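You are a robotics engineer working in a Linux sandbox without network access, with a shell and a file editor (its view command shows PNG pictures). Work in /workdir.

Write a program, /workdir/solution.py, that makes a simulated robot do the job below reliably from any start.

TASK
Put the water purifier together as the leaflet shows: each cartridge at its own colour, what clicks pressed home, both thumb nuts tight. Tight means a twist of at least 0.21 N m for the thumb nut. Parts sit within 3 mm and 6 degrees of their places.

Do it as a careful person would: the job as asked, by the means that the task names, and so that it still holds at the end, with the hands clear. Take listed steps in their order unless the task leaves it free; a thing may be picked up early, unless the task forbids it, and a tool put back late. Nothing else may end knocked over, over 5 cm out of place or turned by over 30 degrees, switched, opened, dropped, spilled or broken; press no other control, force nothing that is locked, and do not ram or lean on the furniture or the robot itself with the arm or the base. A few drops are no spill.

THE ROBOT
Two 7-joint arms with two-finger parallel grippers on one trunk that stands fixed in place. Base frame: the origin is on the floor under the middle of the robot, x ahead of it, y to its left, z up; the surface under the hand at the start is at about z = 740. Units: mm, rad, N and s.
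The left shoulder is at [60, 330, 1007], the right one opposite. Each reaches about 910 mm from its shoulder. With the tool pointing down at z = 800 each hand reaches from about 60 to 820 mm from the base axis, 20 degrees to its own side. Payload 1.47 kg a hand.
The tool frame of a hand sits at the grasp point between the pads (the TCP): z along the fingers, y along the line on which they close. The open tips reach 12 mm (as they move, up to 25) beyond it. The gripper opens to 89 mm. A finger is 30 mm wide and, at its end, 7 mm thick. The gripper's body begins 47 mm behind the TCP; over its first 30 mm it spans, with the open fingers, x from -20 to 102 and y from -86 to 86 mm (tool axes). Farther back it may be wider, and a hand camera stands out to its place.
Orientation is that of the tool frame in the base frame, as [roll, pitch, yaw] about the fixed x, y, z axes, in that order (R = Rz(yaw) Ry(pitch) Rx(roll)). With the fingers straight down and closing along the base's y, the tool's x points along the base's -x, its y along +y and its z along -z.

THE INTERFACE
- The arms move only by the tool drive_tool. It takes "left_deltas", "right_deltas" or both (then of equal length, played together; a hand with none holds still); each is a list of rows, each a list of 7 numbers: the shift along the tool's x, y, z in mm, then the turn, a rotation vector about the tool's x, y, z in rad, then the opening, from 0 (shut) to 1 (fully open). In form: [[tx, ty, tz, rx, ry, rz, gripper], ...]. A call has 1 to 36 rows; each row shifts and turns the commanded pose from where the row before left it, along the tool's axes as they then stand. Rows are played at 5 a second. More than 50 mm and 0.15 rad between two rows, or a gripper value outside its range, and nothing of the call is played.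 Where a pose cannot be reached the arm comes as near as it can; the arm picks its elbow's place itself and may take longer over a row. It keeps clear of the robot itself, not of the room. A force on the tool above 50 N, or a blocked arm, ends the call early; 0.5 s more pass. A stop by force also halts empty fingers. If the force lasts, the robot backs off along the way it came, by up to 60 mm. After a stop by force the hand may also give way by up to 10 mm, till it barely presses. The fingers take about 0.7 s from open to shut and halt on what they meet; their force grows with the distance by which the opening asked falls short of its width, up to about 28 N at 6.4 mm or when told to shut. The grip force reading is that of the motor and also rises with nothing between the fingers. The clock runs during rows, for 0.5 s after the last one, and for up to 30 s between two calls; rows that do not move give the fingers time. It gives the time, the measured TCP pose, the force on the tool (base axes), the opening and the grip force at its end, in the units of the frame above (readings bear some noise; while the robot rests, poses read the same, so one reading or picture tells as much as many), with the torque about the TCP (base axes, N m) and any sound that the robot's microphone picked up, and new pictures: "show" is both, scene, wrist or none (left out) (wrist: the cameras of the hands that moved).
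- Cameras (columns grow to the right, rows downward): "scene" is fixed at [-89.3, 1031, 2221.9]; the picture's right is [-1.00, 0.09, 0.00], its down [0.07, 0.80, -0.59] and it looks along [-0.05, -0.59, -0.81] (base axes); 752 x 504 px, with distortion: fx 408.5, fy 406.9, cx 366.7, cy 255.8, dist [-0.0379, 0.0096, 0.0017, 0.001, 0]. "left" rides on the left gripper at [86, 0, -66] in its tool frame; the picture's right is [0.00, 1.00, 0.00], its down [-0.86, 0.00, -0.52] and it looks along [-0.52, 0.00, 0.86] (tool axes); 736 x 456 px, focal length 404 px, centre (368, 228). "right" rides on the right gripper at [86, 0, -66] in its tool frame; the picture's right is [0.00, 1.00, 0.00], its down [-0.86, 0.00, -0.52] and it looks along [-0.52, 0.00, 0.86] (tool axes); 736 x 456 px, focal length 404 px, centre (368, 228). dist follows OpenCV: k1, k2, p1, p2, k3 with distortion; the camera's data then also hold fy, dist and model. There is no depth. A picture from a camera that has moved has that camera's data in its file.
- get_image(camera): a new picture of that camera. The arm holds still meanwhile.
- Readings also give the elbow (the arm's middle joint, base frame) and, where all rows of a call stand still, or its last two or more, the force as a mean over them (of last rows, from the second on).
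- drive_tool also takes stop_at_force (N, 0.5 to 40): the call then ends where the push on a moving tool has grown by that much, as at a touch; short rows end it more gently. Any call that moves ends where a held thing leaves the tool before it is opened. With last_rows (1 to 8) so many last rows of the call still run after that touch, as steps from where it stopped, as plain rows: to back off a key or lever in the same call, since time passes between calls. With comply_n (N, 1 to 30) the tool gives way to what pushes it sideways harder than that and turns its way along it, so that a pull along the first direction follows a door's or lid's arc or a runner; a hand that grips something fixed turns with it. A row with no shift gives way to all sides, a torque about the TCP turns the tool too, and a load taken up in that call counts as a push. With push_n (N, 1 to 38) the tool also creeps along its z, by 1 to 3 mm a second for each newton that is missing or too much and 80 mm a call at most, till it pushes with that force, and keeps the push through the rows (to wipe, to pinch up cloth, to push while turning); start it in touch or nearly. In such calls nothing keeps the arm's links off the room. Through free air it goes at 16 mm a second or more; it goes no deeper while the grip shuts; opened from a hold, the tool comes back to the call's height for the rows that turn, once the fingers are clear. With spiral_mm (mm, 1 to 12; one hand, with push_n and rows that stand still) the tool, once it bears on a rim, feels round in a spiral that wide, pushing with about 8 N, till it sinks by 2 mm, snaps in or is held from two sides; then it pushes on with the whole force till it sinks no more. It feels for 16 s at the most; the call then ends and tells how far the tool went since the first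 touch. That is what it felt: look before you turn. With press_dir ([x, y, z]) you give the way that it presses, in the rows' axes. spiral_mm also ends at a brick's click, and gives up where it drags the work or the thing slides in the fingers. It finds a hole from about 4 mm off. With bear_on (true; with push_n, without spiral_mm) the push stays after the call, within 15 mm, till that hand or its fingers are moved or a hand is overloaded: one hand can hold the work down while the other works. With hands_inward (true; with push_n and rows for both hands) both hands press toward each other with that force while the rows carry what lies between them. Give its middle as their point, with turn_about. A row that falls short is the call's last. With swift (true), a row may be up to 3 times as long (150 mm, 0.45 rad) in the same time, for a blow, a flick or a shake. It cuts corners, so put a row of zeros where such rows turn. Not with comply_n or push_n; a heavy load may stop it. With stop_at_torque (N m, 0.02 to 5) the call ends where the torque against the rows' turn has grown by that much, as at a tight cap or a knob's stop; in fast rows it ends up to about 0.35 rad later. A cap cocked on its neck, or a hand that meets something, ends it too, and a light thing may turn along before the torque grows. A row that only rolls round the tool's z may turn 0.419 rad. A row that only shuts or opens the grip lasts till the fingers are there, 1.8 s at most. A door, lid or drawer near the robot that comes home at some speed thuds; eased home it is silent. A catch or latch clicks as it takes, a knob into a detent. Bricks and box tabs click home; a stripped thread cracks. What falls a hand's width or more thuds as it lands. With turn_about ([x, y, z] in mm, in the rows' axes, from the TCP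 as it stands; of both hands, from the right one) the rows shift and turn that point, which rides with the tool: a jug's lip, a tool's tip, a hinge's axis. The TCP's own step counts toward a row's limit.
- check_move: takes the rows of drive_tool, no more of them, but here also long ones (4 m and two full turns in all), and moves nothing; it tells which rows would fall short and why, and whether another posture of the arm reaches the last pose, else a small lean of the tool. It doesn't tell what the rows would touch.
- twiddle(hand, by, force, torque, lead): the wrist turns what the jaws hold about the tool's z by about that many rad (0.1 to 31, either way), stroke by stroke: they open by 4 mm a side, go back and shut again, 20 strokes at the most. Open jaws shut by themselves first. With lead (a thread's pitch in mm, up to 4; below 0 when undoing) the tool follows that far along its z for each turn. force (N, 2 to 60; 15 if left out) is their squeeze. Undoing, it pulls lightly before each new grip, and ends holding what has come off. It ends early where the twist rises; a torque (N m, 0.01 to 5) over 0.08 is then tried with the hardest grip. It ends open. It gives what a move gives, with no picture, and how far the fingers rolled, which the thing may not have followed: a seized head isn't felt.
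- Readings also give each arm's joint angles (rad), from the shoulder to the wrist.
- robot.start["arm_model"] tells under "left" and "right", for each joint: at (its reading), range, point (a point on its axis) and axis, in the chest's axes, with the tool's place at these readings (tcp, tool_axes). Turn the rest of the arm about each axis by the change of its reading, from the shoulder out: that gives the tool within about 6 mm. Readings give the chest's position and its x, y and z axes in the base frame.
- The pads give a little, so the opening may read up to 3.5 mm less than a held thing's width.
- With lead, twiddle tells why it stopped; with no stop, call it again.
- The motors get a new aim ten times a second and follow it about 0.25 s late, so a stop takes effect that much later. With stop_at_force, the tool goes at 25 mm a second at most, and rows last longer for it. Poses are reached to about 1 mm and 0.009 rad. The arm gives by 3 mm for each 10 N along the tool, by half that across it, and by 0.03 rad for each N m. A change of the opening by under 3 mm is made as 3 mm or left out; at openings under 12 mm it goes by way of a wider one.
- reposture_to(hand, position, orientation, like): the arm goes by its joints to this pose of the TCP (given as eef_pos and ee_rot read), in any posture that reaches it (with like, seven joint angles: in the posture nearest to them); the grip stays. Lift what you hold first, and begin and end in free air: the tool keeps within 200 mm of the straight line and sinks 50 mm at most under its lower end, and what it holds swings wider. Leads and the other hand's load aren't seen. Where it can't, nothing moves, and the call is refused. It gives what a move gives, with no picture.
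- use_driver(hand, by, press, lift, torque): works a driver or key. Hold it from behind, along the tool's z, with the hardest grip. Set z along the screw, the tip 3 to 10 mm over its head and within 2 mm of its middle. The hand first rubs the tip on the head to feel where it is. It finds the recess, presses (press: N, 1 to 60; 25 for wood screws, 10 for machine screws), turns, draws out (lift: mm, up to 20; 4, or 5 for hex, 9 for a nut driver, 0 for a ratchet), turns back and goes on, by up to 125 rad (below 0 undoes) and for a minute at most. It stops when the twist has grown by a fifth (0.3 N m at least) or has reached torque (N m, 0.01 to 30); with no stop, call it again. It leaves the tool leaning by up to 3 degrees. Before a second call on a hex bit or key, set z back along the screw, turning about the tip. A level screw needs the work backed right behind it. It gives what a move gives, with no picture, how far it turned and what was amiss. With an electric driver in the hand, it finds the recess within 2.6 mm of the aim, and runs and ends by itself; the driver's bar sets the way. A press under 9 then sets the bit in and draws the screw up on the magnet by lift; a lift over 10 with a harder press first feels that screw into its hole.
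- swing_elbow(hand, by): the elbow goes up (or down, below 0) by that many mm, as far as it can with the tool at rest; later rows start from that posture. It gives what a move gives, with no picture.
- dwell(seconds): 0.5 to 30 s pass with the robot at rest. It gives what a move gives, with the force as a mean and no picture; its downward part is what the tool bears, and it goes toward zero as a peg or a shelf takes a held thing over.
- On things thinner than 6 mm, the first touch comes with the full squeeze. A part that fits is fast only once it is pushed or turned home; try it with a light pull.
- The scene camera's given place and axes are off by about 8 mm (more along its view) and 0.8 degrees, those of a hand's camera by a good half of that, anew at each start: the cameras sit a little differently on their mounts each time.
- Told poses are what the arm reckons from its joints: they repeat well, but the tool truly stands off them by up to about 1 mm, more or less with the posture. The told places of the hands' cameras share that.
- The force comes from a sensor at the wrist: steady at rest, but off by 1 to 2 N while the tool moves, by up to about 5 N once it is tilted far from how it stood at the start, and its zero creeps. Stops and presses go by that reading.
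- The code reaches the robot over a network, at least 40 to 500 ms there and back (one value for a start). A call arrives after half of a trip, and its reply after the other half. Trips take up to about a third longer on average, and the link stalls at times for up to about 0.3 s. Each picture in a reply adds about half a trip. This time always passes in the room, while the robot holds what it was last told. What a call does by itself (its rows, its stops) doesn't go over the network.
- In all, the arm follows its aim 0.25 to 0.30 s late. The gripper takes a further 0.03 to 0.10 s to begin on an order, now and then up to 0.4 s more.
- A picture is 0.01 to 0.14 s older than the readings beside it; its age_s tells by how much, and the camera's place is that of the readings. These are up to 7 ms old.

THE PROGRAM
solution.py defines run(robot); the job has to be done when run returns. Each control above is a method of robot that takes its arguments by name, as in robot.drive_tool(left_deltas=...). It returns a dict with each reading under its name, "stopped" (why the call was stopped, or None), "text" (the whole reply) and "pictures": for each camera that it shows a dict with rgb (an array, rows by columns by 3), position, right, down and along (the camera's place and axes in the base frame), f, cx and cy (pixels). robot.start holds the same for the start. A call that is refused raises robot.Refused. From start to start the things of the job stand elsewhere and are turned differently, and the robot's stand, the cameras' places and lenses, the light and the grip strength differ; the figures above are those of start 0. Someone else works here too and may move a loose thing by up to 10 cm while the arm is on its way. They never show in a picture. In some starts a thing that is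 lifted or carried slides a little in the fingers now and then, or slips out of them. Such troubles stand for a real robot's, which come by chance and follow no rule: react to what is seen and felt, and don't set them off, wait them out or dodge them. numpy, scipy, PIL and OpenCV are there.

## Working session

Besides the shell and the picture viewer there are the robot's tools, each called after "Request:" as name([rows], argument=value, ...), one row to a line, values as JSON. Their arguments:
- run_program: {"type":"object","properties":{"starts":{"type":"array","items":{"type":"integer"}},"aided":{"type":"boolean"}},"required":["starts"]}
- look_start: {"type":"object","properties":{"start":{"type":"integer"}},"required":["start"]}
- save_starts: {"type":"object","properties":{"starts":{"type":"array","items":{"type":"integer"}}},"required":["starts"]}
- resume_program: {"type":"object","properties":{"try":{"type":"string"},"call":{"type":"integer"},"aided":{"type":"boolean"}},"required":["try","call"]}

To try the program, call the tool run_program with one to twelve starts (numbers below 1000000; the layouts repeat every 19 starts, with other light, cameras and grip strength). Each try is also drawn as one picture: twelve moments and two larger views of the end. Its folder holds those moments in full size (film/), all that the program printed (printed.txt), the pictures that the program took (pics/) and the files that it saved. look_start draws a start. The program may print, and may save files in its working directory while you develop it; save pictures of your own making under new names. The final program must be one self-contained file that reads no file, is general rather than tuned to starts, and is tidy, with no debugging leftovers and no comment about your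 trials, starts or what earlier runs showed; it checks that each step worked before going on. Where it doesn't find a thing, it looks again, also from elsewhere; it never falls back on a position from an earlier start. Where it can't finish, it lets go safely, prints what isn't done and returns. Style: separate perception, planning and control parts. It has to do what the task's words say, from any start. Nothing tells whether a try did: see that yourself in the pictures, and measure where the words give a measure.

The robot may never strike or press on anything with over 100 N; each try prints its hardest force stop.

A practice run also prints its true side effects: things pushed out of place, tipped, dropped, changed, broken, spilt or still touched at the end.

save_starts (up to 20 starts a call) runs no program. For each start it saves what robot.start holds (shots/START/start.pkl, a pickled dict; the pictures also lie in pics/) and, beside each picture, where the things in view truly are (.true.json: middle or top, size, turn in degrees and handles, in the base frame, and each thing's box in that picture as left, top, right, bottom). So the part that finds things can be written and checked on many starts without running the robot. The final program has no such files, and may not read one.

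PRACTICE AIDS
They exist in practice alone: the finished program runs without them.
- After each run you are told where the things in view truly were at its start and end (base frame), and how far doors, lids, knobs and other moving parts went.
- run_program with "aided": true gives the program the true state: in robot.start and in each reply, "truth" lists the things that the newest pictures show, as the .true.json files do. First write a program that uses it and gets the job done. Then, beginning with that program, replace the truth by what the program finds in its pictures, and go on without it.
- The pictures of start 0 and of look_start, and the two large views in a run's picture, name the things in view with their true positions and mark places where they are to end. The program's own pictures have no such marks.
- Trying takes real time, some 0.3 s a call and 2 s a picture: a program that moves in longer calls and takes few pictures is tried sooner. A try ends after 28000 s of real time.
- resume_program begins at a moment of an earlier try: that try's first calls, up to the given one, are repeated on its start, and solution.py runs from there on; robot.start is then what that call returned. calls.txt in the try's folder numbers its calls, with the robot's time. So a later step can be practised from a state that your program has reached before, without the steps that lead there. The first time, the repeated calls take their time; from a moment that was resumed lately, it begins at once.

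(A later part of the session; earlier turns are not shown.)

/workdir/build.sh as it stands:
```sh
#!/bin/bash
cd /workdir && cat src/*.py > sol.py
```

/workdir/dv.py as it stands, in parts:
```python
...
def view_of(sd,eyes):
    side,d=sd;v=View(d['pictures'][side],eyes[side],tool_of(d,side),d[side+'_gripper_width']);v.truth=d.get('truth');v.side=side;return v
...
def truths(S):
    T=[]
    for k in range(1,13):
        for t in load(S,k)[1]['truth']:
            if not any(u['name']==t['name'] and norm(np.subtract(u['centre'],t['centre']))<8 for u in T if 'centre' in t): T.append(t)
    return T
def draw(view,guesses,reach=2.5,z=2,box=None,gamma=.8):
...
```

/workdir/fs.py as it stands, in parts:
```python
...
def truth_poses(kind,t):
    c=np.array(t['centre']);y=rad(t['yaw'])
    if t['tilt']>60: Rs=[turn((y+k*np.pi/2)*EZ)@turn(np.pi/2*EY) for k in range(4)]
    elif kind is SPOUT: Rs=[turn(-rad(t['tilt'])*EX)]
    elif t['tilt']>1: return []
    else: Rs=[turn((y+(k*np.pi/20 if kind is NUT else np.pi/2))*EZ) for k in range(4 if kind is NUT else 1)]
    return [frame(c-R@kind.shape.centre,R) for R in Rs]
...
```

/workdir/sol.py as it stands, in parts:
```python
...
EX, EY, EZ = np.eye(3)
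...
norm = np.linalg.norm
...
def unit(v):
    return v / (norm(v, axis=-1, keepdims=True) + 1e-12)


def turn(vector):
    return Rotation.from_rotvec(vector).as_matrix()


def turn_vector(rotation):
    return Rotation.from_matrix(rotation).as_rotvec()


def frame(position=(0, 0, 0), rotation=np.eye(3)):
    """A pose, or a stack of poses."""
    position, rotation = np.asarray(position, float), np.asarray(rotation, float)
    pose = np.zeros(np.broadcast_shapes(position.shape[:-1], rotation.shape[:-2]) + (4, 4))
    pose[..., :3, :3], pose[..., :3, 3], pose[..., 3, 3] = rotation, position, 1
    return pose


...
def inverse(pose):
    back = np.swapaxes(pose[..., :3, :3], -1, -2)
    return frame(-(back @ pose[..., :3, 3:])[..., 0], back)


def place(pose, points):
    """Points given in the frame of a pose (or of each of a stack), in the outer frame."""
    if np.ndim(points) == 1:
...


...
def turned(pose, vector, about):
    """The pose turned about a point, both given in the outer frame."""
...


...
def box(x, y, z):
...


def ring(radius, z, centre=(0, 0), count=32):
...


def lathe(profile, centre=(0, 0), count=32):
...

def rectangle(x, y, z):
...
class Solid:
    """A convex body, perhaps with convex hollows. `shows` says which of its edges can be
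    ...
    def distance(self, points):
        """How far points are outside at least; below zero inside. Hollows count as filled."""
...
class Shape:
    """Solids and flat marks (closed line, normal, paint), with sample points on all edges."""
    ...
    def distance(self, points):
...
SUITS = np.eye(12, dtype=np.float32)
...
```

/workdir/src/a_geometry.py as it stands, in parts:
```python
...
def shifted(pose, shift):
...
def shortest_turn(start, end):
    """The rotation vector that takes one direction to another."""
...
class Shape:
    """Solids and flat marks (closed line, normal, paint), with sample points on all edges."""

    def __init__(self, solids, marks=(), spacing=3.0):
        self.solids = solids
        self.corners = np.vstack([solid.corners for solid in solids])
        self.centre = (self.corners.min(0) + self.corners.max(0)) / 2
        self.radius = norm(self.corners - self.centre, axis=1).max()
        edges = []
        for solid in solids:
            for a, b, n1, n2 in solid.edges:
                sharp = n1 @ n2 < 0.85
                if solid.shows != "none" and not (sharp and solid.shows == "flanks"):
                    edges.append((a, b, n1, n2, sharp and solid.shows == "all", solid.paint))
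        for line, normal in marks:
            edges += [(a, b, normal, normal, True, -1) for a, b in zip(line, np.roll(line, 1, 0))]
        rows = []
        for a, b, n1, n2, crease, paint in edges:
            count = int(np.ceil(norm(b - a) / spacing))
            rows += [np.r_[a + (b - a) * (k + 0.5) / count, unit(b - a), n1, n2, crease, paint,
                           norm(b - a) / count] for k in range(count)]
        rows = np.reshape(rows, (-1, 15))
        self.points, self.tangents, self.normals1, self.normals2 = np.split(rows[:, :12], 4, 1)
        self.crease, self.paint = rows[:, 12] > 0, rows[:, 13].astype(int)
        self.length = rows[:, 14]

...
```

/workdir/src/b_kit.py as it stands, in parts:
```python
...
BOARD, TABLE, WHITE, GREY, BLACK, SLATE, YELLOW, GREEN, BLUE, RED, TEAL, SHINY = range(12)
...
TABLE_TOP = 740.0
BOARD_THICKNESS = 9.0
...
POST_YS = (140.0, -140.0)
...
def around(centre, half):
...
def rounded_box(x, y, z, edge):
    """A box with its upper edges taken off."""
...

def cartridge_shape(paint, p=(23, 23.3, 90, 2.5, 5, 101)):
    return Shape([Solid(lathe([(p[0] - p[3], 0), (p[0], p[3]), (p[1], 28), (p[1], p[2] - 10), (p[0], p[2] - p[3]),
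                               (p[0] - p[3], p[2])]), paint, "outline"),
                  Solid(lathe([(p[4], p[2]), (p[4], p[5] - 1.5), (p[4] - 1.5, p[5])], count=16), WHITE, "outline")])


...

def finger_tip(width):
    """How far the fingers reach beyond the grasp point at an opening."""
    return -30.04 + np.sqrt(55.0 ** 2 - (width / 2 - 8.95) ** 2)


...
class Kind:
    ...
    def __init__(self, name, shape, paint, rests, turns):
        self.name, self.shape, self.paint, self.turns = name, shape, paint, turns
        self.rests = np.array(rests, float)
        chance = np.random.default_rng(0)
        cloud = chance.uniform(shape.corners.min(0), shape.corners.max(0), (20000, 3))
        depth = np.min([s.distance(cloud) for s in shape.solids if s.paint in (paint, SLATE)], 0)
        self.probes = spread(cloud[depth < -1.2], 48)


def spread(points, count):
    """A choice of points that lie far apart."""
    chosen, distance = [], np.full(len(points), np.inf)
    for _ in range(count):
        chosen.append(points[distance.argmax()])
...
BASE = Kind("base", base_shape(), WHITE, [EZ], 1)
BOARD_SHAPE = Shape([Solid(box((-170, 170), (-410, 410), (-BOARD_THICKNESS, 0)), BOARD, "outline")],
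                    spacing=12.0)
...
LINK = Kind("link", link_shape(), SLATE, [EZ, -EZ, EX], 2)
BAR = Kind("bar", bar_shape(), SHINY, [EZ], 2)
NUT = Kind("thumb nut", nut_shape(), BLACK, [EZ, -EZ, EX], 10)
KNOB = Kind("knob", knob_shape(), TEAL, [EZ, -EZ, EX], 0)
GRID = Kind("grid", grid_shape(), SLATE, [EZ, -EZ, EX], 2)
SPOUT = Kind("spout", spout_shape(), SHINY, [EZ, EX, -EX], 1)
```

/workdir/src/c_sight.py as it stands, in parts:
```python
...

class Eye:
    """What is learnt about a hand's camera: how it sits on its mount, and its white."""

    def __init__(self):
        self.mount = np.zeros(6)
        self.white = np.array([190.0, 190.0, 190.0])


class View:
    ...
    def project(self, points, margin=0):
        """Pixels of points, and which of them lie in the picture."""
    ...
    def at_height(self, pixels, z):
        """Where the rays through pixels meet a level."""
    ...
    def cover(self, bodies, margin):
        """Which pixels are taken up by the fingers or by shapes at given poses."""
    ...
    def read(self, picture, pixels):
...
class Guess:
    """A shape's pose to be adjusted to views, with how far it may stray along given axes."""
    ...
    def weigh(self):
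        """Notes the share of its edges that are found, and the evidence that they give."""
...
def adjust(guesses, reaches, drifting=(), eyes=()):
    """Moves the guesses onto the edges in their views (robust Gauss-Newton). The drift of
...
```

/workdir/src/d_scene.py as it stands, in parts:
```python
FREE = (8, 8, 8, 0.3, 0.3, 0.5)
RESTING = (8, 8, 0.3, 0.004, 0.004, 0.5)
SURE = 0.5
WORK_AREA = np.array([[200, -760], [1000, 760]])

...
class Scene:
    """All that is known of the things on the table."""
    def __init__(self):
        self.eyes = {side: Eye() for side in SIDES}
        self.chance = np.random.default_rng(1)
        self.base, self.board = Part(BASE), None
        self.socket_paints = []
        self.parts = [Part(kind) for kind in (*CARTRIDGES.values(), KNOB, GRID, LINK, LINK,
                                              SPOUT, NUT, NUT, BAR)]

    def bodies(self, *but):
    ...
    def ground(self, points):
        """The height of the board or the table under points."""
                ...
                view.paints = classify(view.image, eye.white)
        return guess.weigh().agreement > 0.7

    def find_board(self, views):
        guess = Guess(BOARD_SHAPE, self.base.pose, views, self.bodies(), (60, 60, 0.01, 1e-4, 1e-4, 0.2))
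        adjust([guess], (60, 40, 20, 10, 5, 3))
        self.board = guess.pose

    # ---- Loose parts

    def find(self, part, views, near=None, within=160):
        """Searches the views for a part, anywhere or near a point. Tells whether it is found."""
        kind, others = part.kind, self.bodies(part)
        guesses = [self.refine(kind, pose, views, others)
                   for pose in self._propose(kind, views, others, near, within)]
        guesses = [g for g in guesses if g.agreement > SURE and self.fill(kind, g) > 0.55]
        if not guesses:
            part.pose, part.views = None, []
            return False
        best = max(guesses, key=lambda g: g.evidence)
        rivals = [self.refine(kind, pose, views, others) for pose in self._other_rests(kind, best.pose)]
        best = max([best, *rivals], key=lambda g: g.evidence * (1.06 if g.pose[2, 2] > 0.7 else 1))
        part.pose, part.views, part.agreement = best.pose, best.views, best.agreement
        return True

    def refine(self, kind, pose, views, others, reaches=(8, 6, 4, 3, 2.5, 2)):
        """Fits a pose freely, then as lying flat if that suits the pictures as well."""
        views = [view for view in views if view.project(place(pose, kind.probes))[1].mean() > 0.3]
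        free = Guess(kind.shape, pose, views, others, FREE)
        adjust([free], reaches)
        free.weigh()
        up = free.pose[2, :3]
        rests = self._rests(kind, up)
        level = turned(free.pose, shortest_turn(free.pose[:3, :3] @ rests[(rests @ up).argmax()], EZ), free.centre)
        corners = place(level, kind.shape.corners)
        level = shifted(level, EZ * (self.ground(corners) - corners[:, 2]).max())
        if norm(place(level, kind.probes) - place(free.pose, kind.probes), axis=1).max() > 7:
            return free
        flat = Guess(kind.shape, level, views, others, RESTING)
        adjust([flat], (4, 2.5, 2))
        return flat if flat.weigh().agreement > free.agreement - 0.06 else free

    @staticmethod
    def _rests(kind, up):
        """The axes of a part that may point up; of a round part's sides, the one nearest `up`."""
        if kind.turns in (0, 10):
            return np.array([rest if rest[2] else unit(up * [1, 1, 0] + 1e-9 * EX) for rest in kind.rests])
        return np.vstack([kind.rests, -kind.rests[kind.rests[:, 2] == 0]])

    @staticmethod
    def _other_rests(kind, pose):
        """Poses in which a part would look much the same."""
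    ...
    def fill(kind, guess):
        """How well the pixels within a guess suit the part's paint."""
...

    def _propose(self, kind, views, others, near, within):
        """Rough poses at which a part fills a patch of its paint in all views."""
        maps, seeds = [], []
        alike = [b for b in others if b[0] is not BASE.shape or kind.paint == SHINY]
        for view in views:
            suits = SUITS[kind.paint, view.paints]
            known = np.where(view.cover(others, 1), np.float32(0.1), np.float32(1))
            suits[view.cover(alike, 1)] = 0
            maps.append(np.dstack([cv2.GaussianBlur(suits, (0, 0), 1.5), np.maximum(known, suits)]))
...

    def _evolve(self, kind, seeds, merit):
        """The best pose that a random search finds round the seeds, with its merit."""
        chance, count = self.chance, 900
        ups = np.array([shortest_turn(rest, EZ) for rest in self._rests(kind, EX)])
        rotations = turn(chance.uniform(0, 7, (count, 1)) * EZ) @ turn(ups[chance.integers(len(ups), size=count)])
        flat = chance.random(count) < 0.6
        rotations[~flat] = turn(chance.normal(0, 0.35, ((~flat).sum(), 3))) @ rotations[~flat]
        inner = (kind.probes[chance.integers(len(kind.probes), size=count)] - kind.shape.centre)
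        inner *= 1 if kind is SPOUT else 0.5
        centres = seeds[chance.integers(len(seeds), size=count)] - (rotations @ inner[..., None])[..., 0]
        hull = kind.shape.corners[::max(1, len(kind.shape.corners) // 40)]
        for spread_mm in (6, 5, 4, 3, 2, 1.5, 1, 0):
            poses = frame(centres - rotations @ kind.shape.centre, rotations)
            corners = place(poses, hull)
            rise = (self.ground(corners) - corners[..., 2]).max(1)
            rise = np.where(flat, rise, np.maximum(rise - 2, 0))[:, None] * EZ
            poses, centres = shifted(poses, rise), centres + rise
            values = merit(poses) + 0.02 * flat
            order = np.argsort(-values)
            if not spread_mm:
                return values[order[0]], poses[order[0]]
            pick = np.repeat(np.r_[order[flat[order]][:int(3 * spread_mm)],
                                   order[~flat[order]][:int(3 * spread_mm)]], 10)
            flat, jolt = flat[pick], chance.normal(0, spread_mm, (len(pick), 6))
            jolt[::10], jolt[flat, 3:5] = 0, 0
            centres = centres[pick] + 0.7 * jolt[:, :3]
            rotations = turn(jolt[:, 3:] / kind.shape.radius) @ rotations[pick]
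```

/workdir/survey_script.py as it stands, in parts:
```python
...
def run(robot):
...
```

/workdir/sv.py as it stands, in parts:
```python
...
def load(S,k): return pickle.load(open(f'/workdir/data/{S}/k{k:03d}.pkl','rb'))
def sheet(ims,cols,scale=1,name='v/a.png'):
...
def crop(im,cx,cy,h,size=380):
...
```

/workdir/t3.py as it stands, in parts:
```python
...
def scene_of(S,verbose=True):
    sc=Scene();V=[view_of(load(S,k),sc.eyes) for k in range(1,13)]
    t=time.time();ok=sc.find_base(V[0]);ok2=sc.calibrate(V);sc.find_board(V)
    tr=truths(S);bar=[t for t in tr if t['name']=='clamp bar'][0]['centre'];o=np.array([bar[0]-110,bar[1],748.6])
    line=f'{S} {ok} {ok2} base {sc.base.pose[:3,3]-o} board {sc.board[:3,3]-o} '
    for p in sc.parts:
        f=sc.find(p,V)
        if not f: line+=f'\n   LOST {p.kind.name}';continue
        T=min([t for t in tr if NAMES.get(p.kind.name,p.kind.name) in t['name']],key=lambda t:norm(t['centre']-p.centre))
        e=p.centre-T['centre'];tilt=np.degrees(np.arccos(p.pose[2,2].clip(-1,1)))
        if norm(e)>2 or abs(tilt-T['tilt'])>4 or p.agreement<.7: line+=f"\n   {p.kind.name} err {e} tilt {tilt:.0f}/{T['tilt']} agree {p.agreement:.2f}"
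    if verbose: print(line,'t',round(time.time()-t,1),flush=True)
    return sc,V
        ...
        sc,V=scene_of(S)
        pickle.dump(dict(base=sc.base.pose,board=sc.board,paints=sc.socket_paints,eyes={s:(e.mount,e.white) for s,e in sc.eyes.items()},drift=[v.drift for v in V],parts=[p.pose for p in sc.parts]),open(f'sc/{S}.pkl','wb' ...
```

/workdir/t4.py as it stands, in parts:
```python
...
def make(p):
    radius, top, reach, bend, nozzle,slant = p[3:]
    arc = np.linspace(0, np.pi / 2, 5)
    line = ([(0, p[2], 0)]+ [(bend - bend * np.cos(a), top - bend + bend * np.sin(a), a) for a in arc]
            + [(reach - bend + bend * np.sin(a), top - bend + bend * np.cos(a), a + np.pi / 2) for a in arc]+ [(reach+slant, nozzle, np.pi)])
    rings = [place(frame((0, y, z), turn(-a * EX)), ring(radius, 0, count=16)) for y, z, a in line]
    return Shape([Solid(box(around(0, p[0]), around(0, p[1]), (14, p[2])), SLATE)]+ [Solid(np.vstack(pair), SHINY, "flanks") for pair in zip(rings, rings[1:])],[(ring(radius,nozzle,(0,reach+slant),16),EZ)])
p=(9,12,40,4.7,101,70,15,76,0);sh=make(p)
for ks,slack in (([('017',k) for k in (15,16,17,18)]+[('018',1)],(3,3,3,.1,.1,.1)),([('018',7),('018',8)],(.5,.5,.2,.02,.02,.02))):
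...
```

View /workdir/v/a.png

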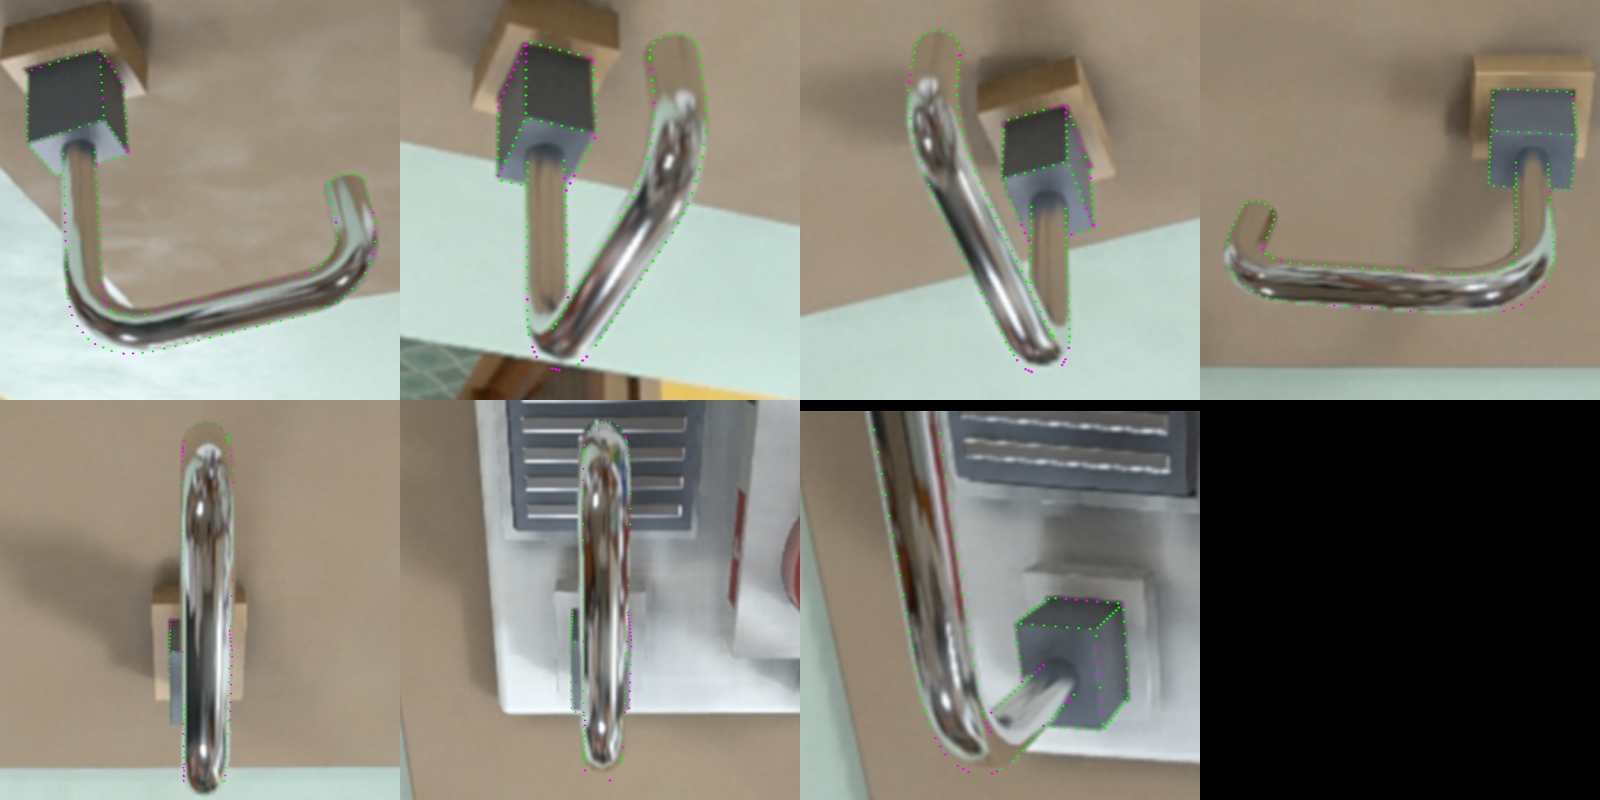

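```bash
cd /workdir && export OMP_NUM_THREADS=1 && sed -i 's/nozzle,slant = p\[3:\]/nozzle,slant,b2 = p[3:]/; s/(reach - bend + bend \* np.sin(a), top - bend + bend \* np.cos(a)/(reach - b2 + b2 * np.sin(a), top - b2 + b2 * np.cos(a)/; s/101,70,15,76,0)/101,70,22,76,0,15)/' t4.py && python t4.py | tail -3
python - <<'E'
s=open('src/b_kit.py').read()
a=s.index('def cartridge_shape');b=s.index('def finger_tip')
s=s[:a]+'''def cartridge_shape(paint):
    body = lathe([(20.3, 0), (23, 2.7), (23.3, 28), (23.3, 80), (23, 87.5), (20.3, 90.2)])
    nipple = lathe([(4.9, 90.2), (4.9, 99.3), (3.4, 100.8)], count=16)
    return Shape([Solid(body, paint, "outline"), Solid(nipple, WHITE, "outline")])


def link_shape():
    return Shape([Solid(rounded_box((-11.8, 11.8), (-42.7, 42.7), (0, 20), 1.5), SLATE, "outline")],
                 [(ring(5.3, 0, (0, y), 16), -EZ) for y in (30, -30)])


def bar_shape():
    x, y, faces = (-13.1, 13.1), (-153.9, 153.9), ((0, -EZ), (6, EZ))
    return Shape([Solid(box(x, y, (0, 6)), SHINY, "none")],
                 [(rectangle(x, y, z), up) for z, up in faces]
                 + [(ring(4.7, z, (0, post), 16), up) for post in POST_YS for z, up in faces], spacing=5.0)


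def nut_shape():
    return Shape([Solid(lathe([(14.9, 3.8), (14.9, 14.9)], count=10), BLACK, "outline"),
                  Solid(lathe([(9.3, 0), (9.3, 3.8)], count=20), BLACK, "outline")],
                 [(ring(4, 14.9, count=16), EZ), (ring(4, 0, count=16), -EZ)], spacing=2.0)


def knob_shape():
    return Shape([Solid(lathe([(15.7, 0), (15.7, 19.6), (13.3, 22)]), TEAL, "outline")],
                 [(ring(4.2, 0, count=16), -EZ)])


def grid_shape():
    ribs = [(rectangle((-22.7, 22.7), around(7.72 * k, 1.85), 20.5), EZ) for k in range(-4, 5)]
    return Shape([Solid(box((-26.4, 26.4), (-37.4, 37.4), (0, 18.3)), SLATE)], ribs)


def spout_shape():
    top, reach, first, second = 101.5, 70.5, 21.0, 15.0
    arc = np.linspace(0, np.pi / 2, 5)
    line = [(0, 40.5, 0),
            *[(first * (1 - np.cos(a)), top - first * (1 - np.sin(a)), a) for a in arc],
            *[(reach - second * (1 - np.sin(a)), top - second * (1 - np.cos(a)), a + np.pi / 2) for a in arc],
            (reach, 75.5, np.pi)]
    rings = [place(frame((0, y, z), turn(-a * EX)), ring(4.6, 0, count=16)) for y, z, a in line]
    return Shape([Solid(box((-9, 9), (-11.8, 11.8), (0, 14)), SLATE, "none"),
                  Solid(box((-9, 9), (-11.8, 11.8), (14, 40.5)), SLATE),
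                  *[Solid(np.vstack(pair), SHINY, "flanks") for pair in zip(rings, rings[1:])]])


'''+s[b:]
s=s.replace('''        self.probes = spread(cloud[depth < -1.2], 48)
''','''        self.probes = spread(cloud[depth < -1.2], 48)
        self.middle = self.probes.mean(0) if paint == SHINY else shape.solids[0].centre
        cloud = chance.uniform(shape.corners.min(0) - 10, shape.corners.max(0) + 10, (20000, 3))
        self.shell = spread(cloud[abs(shape.distance(cloud) - 8) < 1], 40)
        slope = [shape.distance(self.shell + axis) - shape.distance(self.shell - axis) for axis in np.eye(3)]
        self.shell_normals = unit(np.transpose(slope))
''')
open('src/b_kit.py','w').write(s)

s=open('src/d_scene.py').read()
s=s.replace("WORK_AREA = np.array([[200, -760], [1000, 760]])","CELL, AREA_CORNER, AREA_CELLS = 4.0, np.array([200.0, -800.0]), (225, 400)")
s=s.replace('''KNOB, GRID, LINK, LINK,
                                              SPOUT, NUT, NUT, BAR)]''','''KNOB, BAR, GRID, SPOUT,
                                              LINK, LINK, NUT, NUT)]
        self.seen, self.bare = np.zeros((2, *AREA_CELLS))
        self.furniture = np.zeros(AREA_CELLS)''')
s=s.replace('''    # ---- Loose parts
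''','''    # ---- Furniture: whatever large thing covers the table beside the board

    def map_furniture(self, views):
        cells = AREA_CORNER + CELL * np.moveaxis(np.indices(AREA_CELLS), 0, -1)
        points = np.dstack([cells, np.full(AREA_CELLS, self.board[2, 3] - BOARD_THICKNESS)])
        on_board = self.ground(points) > points[..., 2] + 1
        for view in views:
            pixels, inside = view.project(points)
            inside &= ~view.read(view.cover([(BOARD_SHAPE, self.board), *self.bodies()], 3), pixels)
            table = cv2.erode(np.uint8(view.paints == TABLE), np.ones((3, 3), np.uint8))
            self.seen += inside
            self.bare += inside & (view.read(table, pixels) > 0)
        covered = np.uint8((self.seen > 0) & (self.bare <= 0.3 * self.seen) & ~on_board)
        covered = cv2.morphologyEx(covered, cv2.MORPH_CLOSE, np.ones((4, 4), np.uint8) if False else np.ones((5, 5), np.uint8))
        covered = cv2.morphologyEx(covered, cv2.MORPH_OPEN, np.ones((17, 17), np.uint8))
        self.furniture = CELL * (cv2.distanceTransform(covered, cv2.DIST_L2, 5)
                                 - cv2.distanceTransform(1 - covered, cv2.DIST_L2, 5)).clip(-99, 99)

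    def into_furniture(self, points):
        """How far points stand within the furniture's outline; below zero beside it."""
        index = (points[..., :2] - AREA_CORNER) / CELL
        return map_coordinates(self.furniture, np.moveaxis(index, -1, 0), order=1, mode="nearest")

    # ---- Loose parts
''')
a=s.index('    def find(self');b=s.index('    def refine')
s=s[:a]+'''    def find(self, part, views, near=None, within=160):
        """Searches the views for a part, anywhere or near a point. Tells whether it is found."""
        kind, others, best = part.kind, self.bodies(part), None
        for on_base in (False, True):
            for pose in self._propose(kind, views, others, near, within, on_base):
                guess = self._best_way_up(kind, self.refine(kind, pose, views, others))
                if guess.agreement > SURE and self.fill(kind, guess) > (0.3 if kind.paint == SHINY else 0.5):
                    best = guess if best is None or guess.evidence > best.evidence else best
                    if guess.agreement > 0.75:
                        break
            if best is not None:
                part.pose, part.views, part.agreement = best.pose, best.views, best.agreement
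                return True
        part.pose, part.views = None, []
        return False

    def _best_way_up(self, kind, guess):
        """Tries the poses in which a part would look much the same."""
        if guess.agreement < 0.3 or kind in (SPOUT, BAR, BASE):
            return guess
        vectors = [np.pi * EX]
        if kind in (LINK, NUT, KNOB):
            level = unit(np.cross(guess.pose[2, :3], EZ) + 1e-9 * EX) if kind is not LINK else EY
            vectors = [k * np.pi / 2 * level for k in (1, 2, 3)]
        rivals = [self.refine(kind, guess.pose @ turned(frame(), vector, kind.middle), guess.views, guess.others)
                  for vector in vectors]
        return max([guess, *rivals], key=lambda g: g.agreement + 0.05 * (g.pose[2, 2] > 0.7))

'''+s[b:]
a=s.index('    @staticmethod\n    def _other_rests');b=s.index('    @staticmethod\n    def fill')
s=s[:a]+s[b:]
a=s.index('    def _propose');b=s.index('    def _evolve')
s=s[:a]+'''    def _propose(self, kind, views, others, near, within, on_base):
        """Yields rough poses at which a part fills a patch of its paint in all views."""
        maps, seeds = [], []
        explained = [body for body in others if not (on_base and body[0] is BASE.shape)]
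        for view in views:
            suits = SUITS[kind.paint, view.paints]
            suits[view.cover(explained, 2)] = 0
            known = np.where(view.cover(others, 1), np.float32(0.2), np.float32(1))
            maps.append(np.dstack([cv2.GaussianBlur(suits, (0, 0), 1.2), np.maximum(known, suits)]))
            spots = np.argwhere(maps[-1][..., 0] > 0.45)[:, ::-1]
            spots = spots[self.chance.permutation(len(spots))[:30000]]
            spots = view.at_height(spots, TABLE_TOP + 6 + 150 * self.chance.random(len(spots)) ** 3)
            index = (spots[:, :2] - AREA_CORNER) / CELL
            spots = spots[((index > 0) & (index < AREA_CELLS)).all(1) & (self.into_furniture(spots) < 0)]
            if near is not None:
                spots = spots[norm(spots[:, :2] - near[:2], axis=1) < within]
            seeds.append(spots[:2000])
        seeds = np.vstack(seeds)

        def shown(points, weights=1.0):
            """How well groups of points (n, k, 3) suit the paint, in the views that can tell."""
            weights = np.broadcast_to(weights, points.shape[:2])
            total, weight = 0, 0.4 * weights.sum(1) + 1e-6
            for view, values in zip(views, maps):
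                pixels, inside = view.project(points)
                value = (view.read(values, pixels) * (inside * weights)[..., None]).sum(1)
                total, weight = total + value[:, 0], weight + value[:, 1]
            return total / weight

        def merit(poses):
            level = np.exp(-(poses[:, 2, :3] @ kind.shell_normals.T / 0.4) ** 2)
            return shown(place(poses, kind.probes)) - 0.4 * shown(place(poses, kind.shell), level)

        core = 2.0 if kind.paint == SHINY else 5.0
        worth = shown(seeds[:, None] + core * np.r_[np.eye(3), -np.eye(3)])
        for _ in range(6):
            if not len(seeds) or worth.max() < 0.2:
                return
            close = norm(seeds - seeds[worth.argmax()], axis=1) < np.clip(0.6 * kind.shape.radius, 15, 50)
            value, pose = self._evolve(kind, seeds[close & (worth > 0.6 * worth.max())], merit)
            worth[close | (kind.shape.distance(place(inverse(pose), seeds)) < 8)] = -1
            if value > 0.15:
                yield pose

'''+s[b:]
s=s.replace("        inner *= 1 if kind is SPOUT else 0.5","        inner *= 1 if kind.paint == SHINY else 0.5")
s=s.replace("cv2.MORPH_CLOSE, np.ones((4, 4), np.uint8) if False else np.ones((5, 5), np.uint8))","cv2.MORPH_CLOSE, np.ones((5, 5), np.uint8))")
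open('src/d_scene.py','w').write(s)
s=open('t3.py').read()
s=s.replace('sc.find_board(V)','sc.find_board(V);sc.map_furniture(V)').replace('748.6','749').replace("parts=[p.pose","furniture=sc.furniture,parts=[p.pose")
s=s.replace("{S} {ok} {ok2} base {sc.base.pose[:3,3]-o} board {sc.board[:3,3]-o} ","{S} {ok and ok2} {sc.board[:2,3]-o[:2]} ").replace("norm(e)>2 or","norm(e)>2.5 or").replace("p.agreement<.7","p.agreement<.6")
open('t3.py','w').write(s)
E
./build.sh; (python t3.py 19 20 21 > o1.txt 2>&1 & python t3.py 22 23 24 > o2.txt 2>&1; wait); cat o1.txt o2.txt
```

```text
p [  8.97  11.74  40.96   4.57 101.74  70.19  20.66  75.75  -0.05  14.41] sd [0.08 0.09 0.31 0.03 0.27 0.34 0.48 0.45 0.33 0.77] agree [0.85 0.86 0.86 0.87]
[ 604.9  -286.55  749.13] [-0.1  -0.01 -0.01]
[565.16 -54.29 760.08] [ 0.01 -0.01 -0.01]
19 True [9.24 0.15] 
   bar err [ 88.51 -42.3  -21.12] tilt 0/0 agree 0.77
   grid err [-1.14 -0.48 -1.24] tilt 174/7 agree 0.76
   LOST spout t 22.4
20 True [9.51 0.85] 
   bar err [ 89.06  46.69 -17.22] tilt 13/0 agree 0.79
   LOST spout t 14.7
21 True [10.08  0.07] 
   bar err [ 88.91  45.75 -21.27] tilt 0/0 agree 0.76
   LOST spout
   link err [ 0.1  -2.52 -6.68] tilt 84/0 agree 0.76 t 24.0
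22 True [9.57 0.78] 
   bar err [ 88.84 -21.1  -20.97] tilt 0/0 agree 0.79
   grid err [-0.06  0.26 -3.43] tilt 11/11 agree 0.82
   LOST spout
   LOST thumb nut t 22.1
23 True [9.6  0.03] 
   yellow cartridge err [ 8.73 -4.85  0.25] tilt 93/90 agree 0.61
   blue cartridge err [ 0.08 -0.55 -0.19] tilt 0/0 agree 0.56
   LOST spout t 21.2
24 True [9.34 0.51] 
   bar err [ 0.02 17.9  -0.37] tilt 0/0 agree 0.90
   LOST spout t 15.3
```

```bash
cd /workdir && export OMP_NUM_THREADS=1 && python - <<'E'
s=open('src/a_geometry.py').read()
s=s.replace('''    """Solids and flat marks (closed line, normal, paint), with sample points on all edges."""
''','''    """Solids and flat marks (a closed line and its normal), with sample points on all edges.
    Small features, which tell one end or side from the other, get a greater weight."""
''')
s=s.replace('''sharp and solid.shows == "all", solid.paint))''','''sharp and solid.shows == "all", solid.paint,
                                  solid.radius < 9 and solid.shows == "outline"))''')
s=s.replace('''            edges += [(a, b, normal, normal, True, -1) for a, b in zip(line, np.roll(line, 1, 0))]''','''            small = np.ptp(line, axis=0).max() < 12
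            edges += [(a, b, normal, normal, True, -1, small) for a, b in zip(line, np.roll(line, 1, 0))]''')
s=s.replace("for a, b, n1, n2, crease, paint in edges:","for a, b, n1, n2, crease, paint, small in edges:").replace("norm(b - a) / count] for k","norm(b - a) / count * (3 if small else 1)] for k")
open('src/a_geometry.py','w').write(s)
s=open('src/b_kit.py').read()
s=s.replace('''        self.middle = self.probes.mean(0) if paint == SHINY else shape.solids[0].centre
''','''        self.middle = shape.solids[0].centre
''')
open('src/b_kit.py','w').write(s)
s=open('src/d_scene.py').read()
s=s.replace('''KNOB, BAR, GRID, SPOUT,
                                              LINK, LINK, NUT, NUT)]''','''KNOB, BAR, GRID, LINK,
                                              LINK, SPOUT, NUT, NUT)]''')
s=s.replace('''        covered = np.uint8((self.seen > 0) & (self.bare <= 0.3 * self.seen) & ~on_board)''','''        covered = np.uint8((self.bare <= 0.3 * self.seen) & ~on_board)''')
a=s.index('    def find(self');b=s.index('    @staticmethod\n    def _rests')
s=s[:a]+'''    def find(self, part, views, near=None, within=160):
        """Searches the views for a part, anywhere or near a point. Tells whether it is found."""
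        kind, others, best = part.kind, self.bodies(part), None
        for on_base in (False, True):
            for pose in self._propose(kind, views, others, near, within, on_base):
                guess = self._best_of_kin(kind, self.refine(kind, pose, views, others))
                if guess.agreement > SURE and self.fill(kind, guess) > (0.3 if kind.paint == SHINY else 0.5):
                    best = guess if best is None or guess.evidence > best.evidence else best
                    if guess.agreement > 0.75:
                        break
            if best is not None:
                part.pose, part.views, part.agreement = best.pose, best.views, best.agreement
                return True
        part.pose, part.views = None, []
        return False

    def _best_of_kin(self, kind, guess):
        """Tries the poses in which a part would look much the same."""
        if guess.agreement < 0.3 or kind in (SPOUT, BASE):
            return guess
        if kind is BAR:
            changes = [frame(shift * EY) for shift in (-24, -12, 12, 24)]
        elif kind in (LINK, NUT, KNOB):
            axis = EY if kind is LINK else unit(np.cross(guess.pose[2, :3], EZ) + 1e-9 * EX)
            changes = [turned(frame(), k * np.pi / 2 * axis, kind.middle) for k in (1, 2, 3)]
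        else:
            changes = [turned(frame(), np.pi * EX, kind.middle)]
        rivals = [self.refine(kind, guess.pose @ change, guess.views, guess.others) for change in changes]

        def likelihood(rival):
            sunk = self.sinking(kind, rival.pose) > 3
            return rival.evidence * (1 + 0.1 * (rival.pose[2, 2] > 0.7) - 0.3 * sunk)

        return max([guess, *rivals], key=likelihood)

    def sinking(self, kind, pose):
        """How deep a part's lowest corner lies under the ground; below zero if it floats."""
        corners = place(pose, kind.shape.corners)
        return (self.ground(corners) - corners[:, 2]).max()

    def refine(self, kind, pose, views, others, reaches=(8, 6, 4, 3, 2.5, 2)):
        """Fits a pose freely, then as lying flat if that suits the pictures as well."""
        views = [view for view in views if view.project(place(pose, kind.probes))[1].mean() > 0.3]
        free = Guess(kind.shape, pose, views, others, FREE)
        adjust([free], reaches)
        free.weigh()
        up = free.pose[2, :3]
        rests = self._rests(kind, up)
        rest = free.pose[:3, :3] @ rests[(rests @ up).argmax()]
        level = turned(free.pose, shortest_turn(rest, EZ), free.centre)
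        level = shifted(level, EZ * self.sinking(kind, level))
        if norm(place(level, kind.probes) - place(free.pose, kind.probes), axis=1).max() > 7:
            return free
        flat = Guess(kind.shape, level, views, others, RESTING)
        adjust([flat], (4, 2.5, 2))
        return flat if flat.weigh().agreement > free.agreement - 0.06 else free

'''+s[b:]
s=s.replace('''            suits[view.cover(explained, 2)] = 0
''','''            suits[view.cover(explained, 2)] = 0
            spots = np.argwhere(cv2.GaussianBlur(suits, (0, 0), 1.2) > 0.45)[:, ::-1]
            if kind is SPOUT:
                spots = spots[view.read(view.paints, spots) == SLATE]
                suits = np.maximum(suits, glitter(view.image) * ~view.cover(explained, 5))
''').replace('''            spots = np.argwhere(maps[-1][..., 0] > 0.45)[:, ::-1]
''','')
s=s.replace('''        inner = (kind.probes[chance.integers(len(kind.probes), size=count)] - kind.shape.centre)
        inner *= 1 if kind.paint == SHINY else 0.5
''','''        inner = kind.probes[chance.integers(len(kind.probes), size=count)]
        inner = (kind.shape.solids[1].centre if kind is SPOUT else inner * 0.7 + kind.middle * 0.3) - kind.shape.centre
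''').replace("(rotations @ inner[..., None])[..., 0]","(rotations @ inner[..., None])[..., 0]")
s=s.replace("        core = 2.0 if kind.paint == SHINY else 5.0\n","").replace("core * np.r_","4 * np.r_")
open('src/d_scene.py','w').write(s)
s=open('src/c_sight.py').read()
s=s.replace('''class Eye:''','''def glitter(image):
    """From 0 to 1: how restless the brightness is round each pixel, as on polished metal."""
    level = np.log(image[..., 1].astype(np.float32) + 10)
    detail = abs(level - cv2.GaussianBlur(level, (0, 0), 3))
    return (cv2.GaussianBlur(detail, (0, 0), 2) * 15 - 0.2).clip(0, 1)


class Eye:''')
open('src/c_sight.py','w').write(s)
E
./build.sh; (python t3.py 19 20 21 25 > o1.txt 2>&1 & python t3.py 22 23 24 26 > o2.txt 2>&1; wait); cat o1.txt o2.txt; python - <<'E'
from dv import *
ims=[]
for S in (19,23,26):
    d=pickle.load(open(f'sc/{S}.pkl','rb'));f=d['furniture'];ims.append(np.dstack([np.uint8(f>0)*200,np.uint8(abs(f)),np.uint8(abs(f))])[::-1,::-1])
sheet(ims,3,1.2)
E
```

```text
19 True [9.24 0.15] 
   bar err [ 88.59  -2.15 -21.05] tilt 0/0 agree 0.79
   link err [-1.53 -0.07  0.25] tilt 97/0 agree 0.76
   LOST spout t 27.8
20 True [9.51 0.85] 
   bar err [ 89.02  -7.4  -20.69] tilt 0/0 agree 0.75
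   LOST spout t 26.3
21 True [10.08  0.07] 
   bar err [ 88.92  63.2  -21.28] tilt 0/0 agree 0.75
   link err [ 0.07 -2.5  -6.86] tilt 84/0 agree 0.74
   LOST spout t 35.7
25 True [9.87 0.32] 
   knob err [ 0.18  0.44 -0.16] tilt 180/0 agree 0.76
   bar err [ 89.33  61.77 -20.99] tilt 0/0 agree 0.77 t 23.1
22 True [9.57 0.78] 
   bar err [ 88.84  18.58 -20.89] tilt 0/0 agree 0.76
   grid err [-1.61  0.19  1.14] tilt 0/11 agree 0.66 t 23.3
23 True [9.6  0.03] 
   yellow cartridge err [-0.43 -0.19 -0.56] tilt 90/90 agree 0.54
   LOST spout t 29.3
24 True [9.34 0.51] 
   LOST spout t 23.5
26 True [9.94 0.64] 
   bar err [ 76.08 -19.33   2.1 ] tilt 10/0 agree 0.79
   grid err [233.75  -0.4   10.73] tilt 94/0 agree 0.59
   link err [-250.36    5.02    0.22] tilt 180/0 agree 0.50
   LOST spout t 29.6
```

View /workdir/v/a.png

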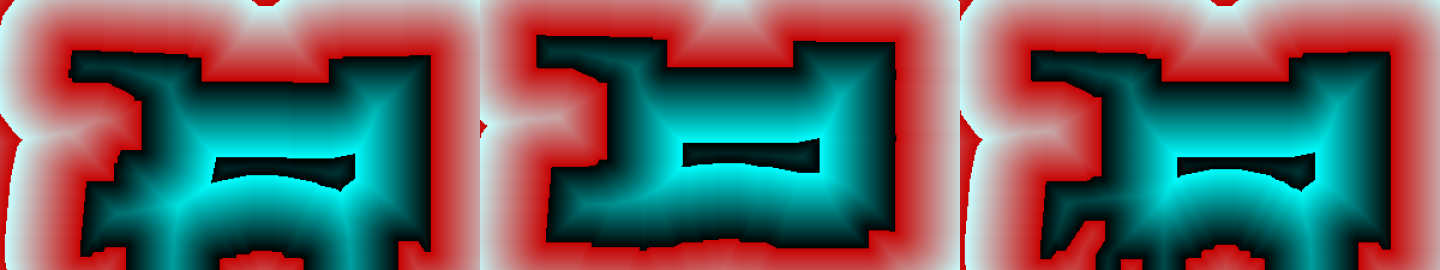

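```bash
cd /workdir && export OMP_NUM_THREADS=1 && python - <<'E'
s=open('src/d_scene.py').read()
s=s.replace('''            if value > 0.15:
''','''            if value > 0.15 and self.into_furniture(place(pose, kind.probes)).mean() < 0:
''')
open('src/d_scene.py','w').write(s)
E
./build.sh; cat >> dv.py <<'E'
def saved(S):
    d=pickle.load(open(f'/workdir/sc/{S}.pkl','rb'));sc=Scene()
    for s,(m,w) in d['eyes'].items(): sc.eyes[s].mount,sc.eyes[s].white=m,w
    V=[view_of(load(S,k),sc.eyes) for k in range(1,13)]
    for v,x in zip(V,d['drift']): v.drift=x
    sc.base.pose,sc.board,sc.socket_paints=d['base'],d['board'],d['paints'];sc.map_furniture(V)
    for p,x in zip(sc.parts,d['parts']): p.pose=x
    return sc,V
E
cat > t5.py <<'E'
from dv import *
import cProfile,pstats
from fs import truth_poses
ims=[]
for S in (19,21,24):
    sc,V=saved(S);p=[p for p in sc.parts if p.kind is SPOUT][0];oth=sc.bodies(p)
    t=[t for t in truths(S) if t['name']=='spout'][0];g=sc.refine(SPOUT,truth_poses(SPOUT,t)[0],V,oth);print('true',g.pose[:3,3],g.agreement,sc.fill(SPOUT,g))
    ims+=[draw(v,[g],z=3,box=300) for v in g.views[-3:]]
    for P in sc._propose(SPOUT,V,oth,None,0,False):
        g=sc.refine(SPOUT,P,V,oth);print('  ',P[:3,3],turn_vector(P[:3,:3]),'->',g.pose[:3,3],round(g.agreement,2),round(sc.fill(SPOUT,g),2))
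    v=V[11];c=v.project(np.array(t['centre']))[0].astype(int);ims.append(crop(np.dstack([np.uint8(255*glitter(v.image))]*3),c[0],c[1],100,300))
sheet(ims,4)
cProfile.run('[sc.find(p,V) for p in sc.parts]','prof');pstats.Stats('prof').sort_stats('cumtime').print_stats(16)
E
python t5.py | cut -c1-150 | grep -v '^$'
```

```text
true [ 603.63 -433.68  748.72] 0.7000272351359054 0.54421768707483
   [ 757.38 -226.94  763.83] [-1.09  0.41  1.37] -> [ 757.99 -225.76  760.88] 0.26 0.8
   [ 755.08 -238.72  763.19] [-1.29  0.87  1.07] -> [ 756.82 -233.61  758.59] 0.26 0.78
   [793.54 -56.41 856.02] [ 1.51  0.43 -0.93] -> [789.6  -55.63 863.85] 0.33 0.93
   [596.07 378.95 843.09] [-1.92  0.03  1.45] -> [593.53 373.7  852.61] 0.32 0.83
true [ 604.29 -435.46  749.14] 0.8337483290953117 0.6180555555555556
   [ 759.1  -156.78  759.54] [-0.89 -1.5  -1.28] -> [ 760.97 -154.32  754.93] 0.26 0.77
   [ 752.86 -175.11  742.11] [ 0.68  0.6  -1.36] -> [ 761.15 -173.02  739.91] 0.22 0.85
   [744.37 -81.11 781.83] [-1.25  0.85  0.96] -> [744.91 -80.91 789.37] 0.23 0.67
   [509.02 437.95 779.37] [ 0.99 -1.59  2.43] -> [504.78 433.6  792.76] 0.25 0.76
   [ 763.69 -161.7   753.66] [ 1.55  0.61 -0.83] -> [ 753.68 -160.74  770.36] 0.26 0.83
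true [ 604.82 -435.53  748.27] 0.8317614442878568 0.6054421768707483
   [793.92 -54.85 858.6 ] [ 1.46  0.62 -1.09] -> [790.5  -52.67 861.72] 0.27 0.97
   [799.55 -81.43 828.14] [ 0.32 -1.25  1.84] -> [801.42 -81.11 824.74] 0.29 0.87
   [778.37 -18.75 844.49] [0.46 1.16 0.53] -> [776.53 -15.72 847.21] 0.27 0.82
Fri Dec 25 19:19:43 2026    prof
         10449509 function calls in 21.745 seconds
   Ordered by: cumulative time
   List reduced from 221 to 16 due to restriction <16>
   ncalls  tottime  percall  cumtime  percall filename:lineno(function)
        1    0.000    0.000   21.745   21.745 {built-in method builtins.exec}
        1    0.000    0.000   21.744   21.744 <string>:1(<module>)
       12    0.002    0.000   21.744    1.812 /workdir/sol.py:693(find)
       38    0.307    0.008   11.605    0.305 /workdir/sol.py:768(_propose)
       52    0.003    0.000    9.991    0.192 /workdir/sol.py:733(refine)
      460    0.012    0.000    9.430    0.020 /workdir/sol.py:517(matches)
     2190    0.466    0.000    9.417    0.004 /workdir/sol.py:440(__init__)
      525    0.448    0.001    9.257    0.018 /workdir/sol.py:790(shown)
       76    0.094    0.001    8.393    0.110 /workdir/sol.py:531(adjust)
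       32    0.065    0.002    8.056    0.252 /workdir/sol.py:814(_evolve)
      256    0.013    0.000    7.790    0.030 /workdir/sol.py:800(merit)
    30080    0.410    0.000    6.312    0.000 /workdir/sol.py:184(hides)
    20038    2.176    0.000    5.459    0.000 /workdir/sol.py:406(project)
       25    0.000    0.000    4.473    0.179 /workdir/sol.py:709(_best_of_kin)
   308967    4.215    0.000    4.215    0.000 {method 'reduce' of 'numpy.ufunc' objects}
    33110    0.339    0.000    3.195    0.000 /workdir/sol.py:138(hides)
```

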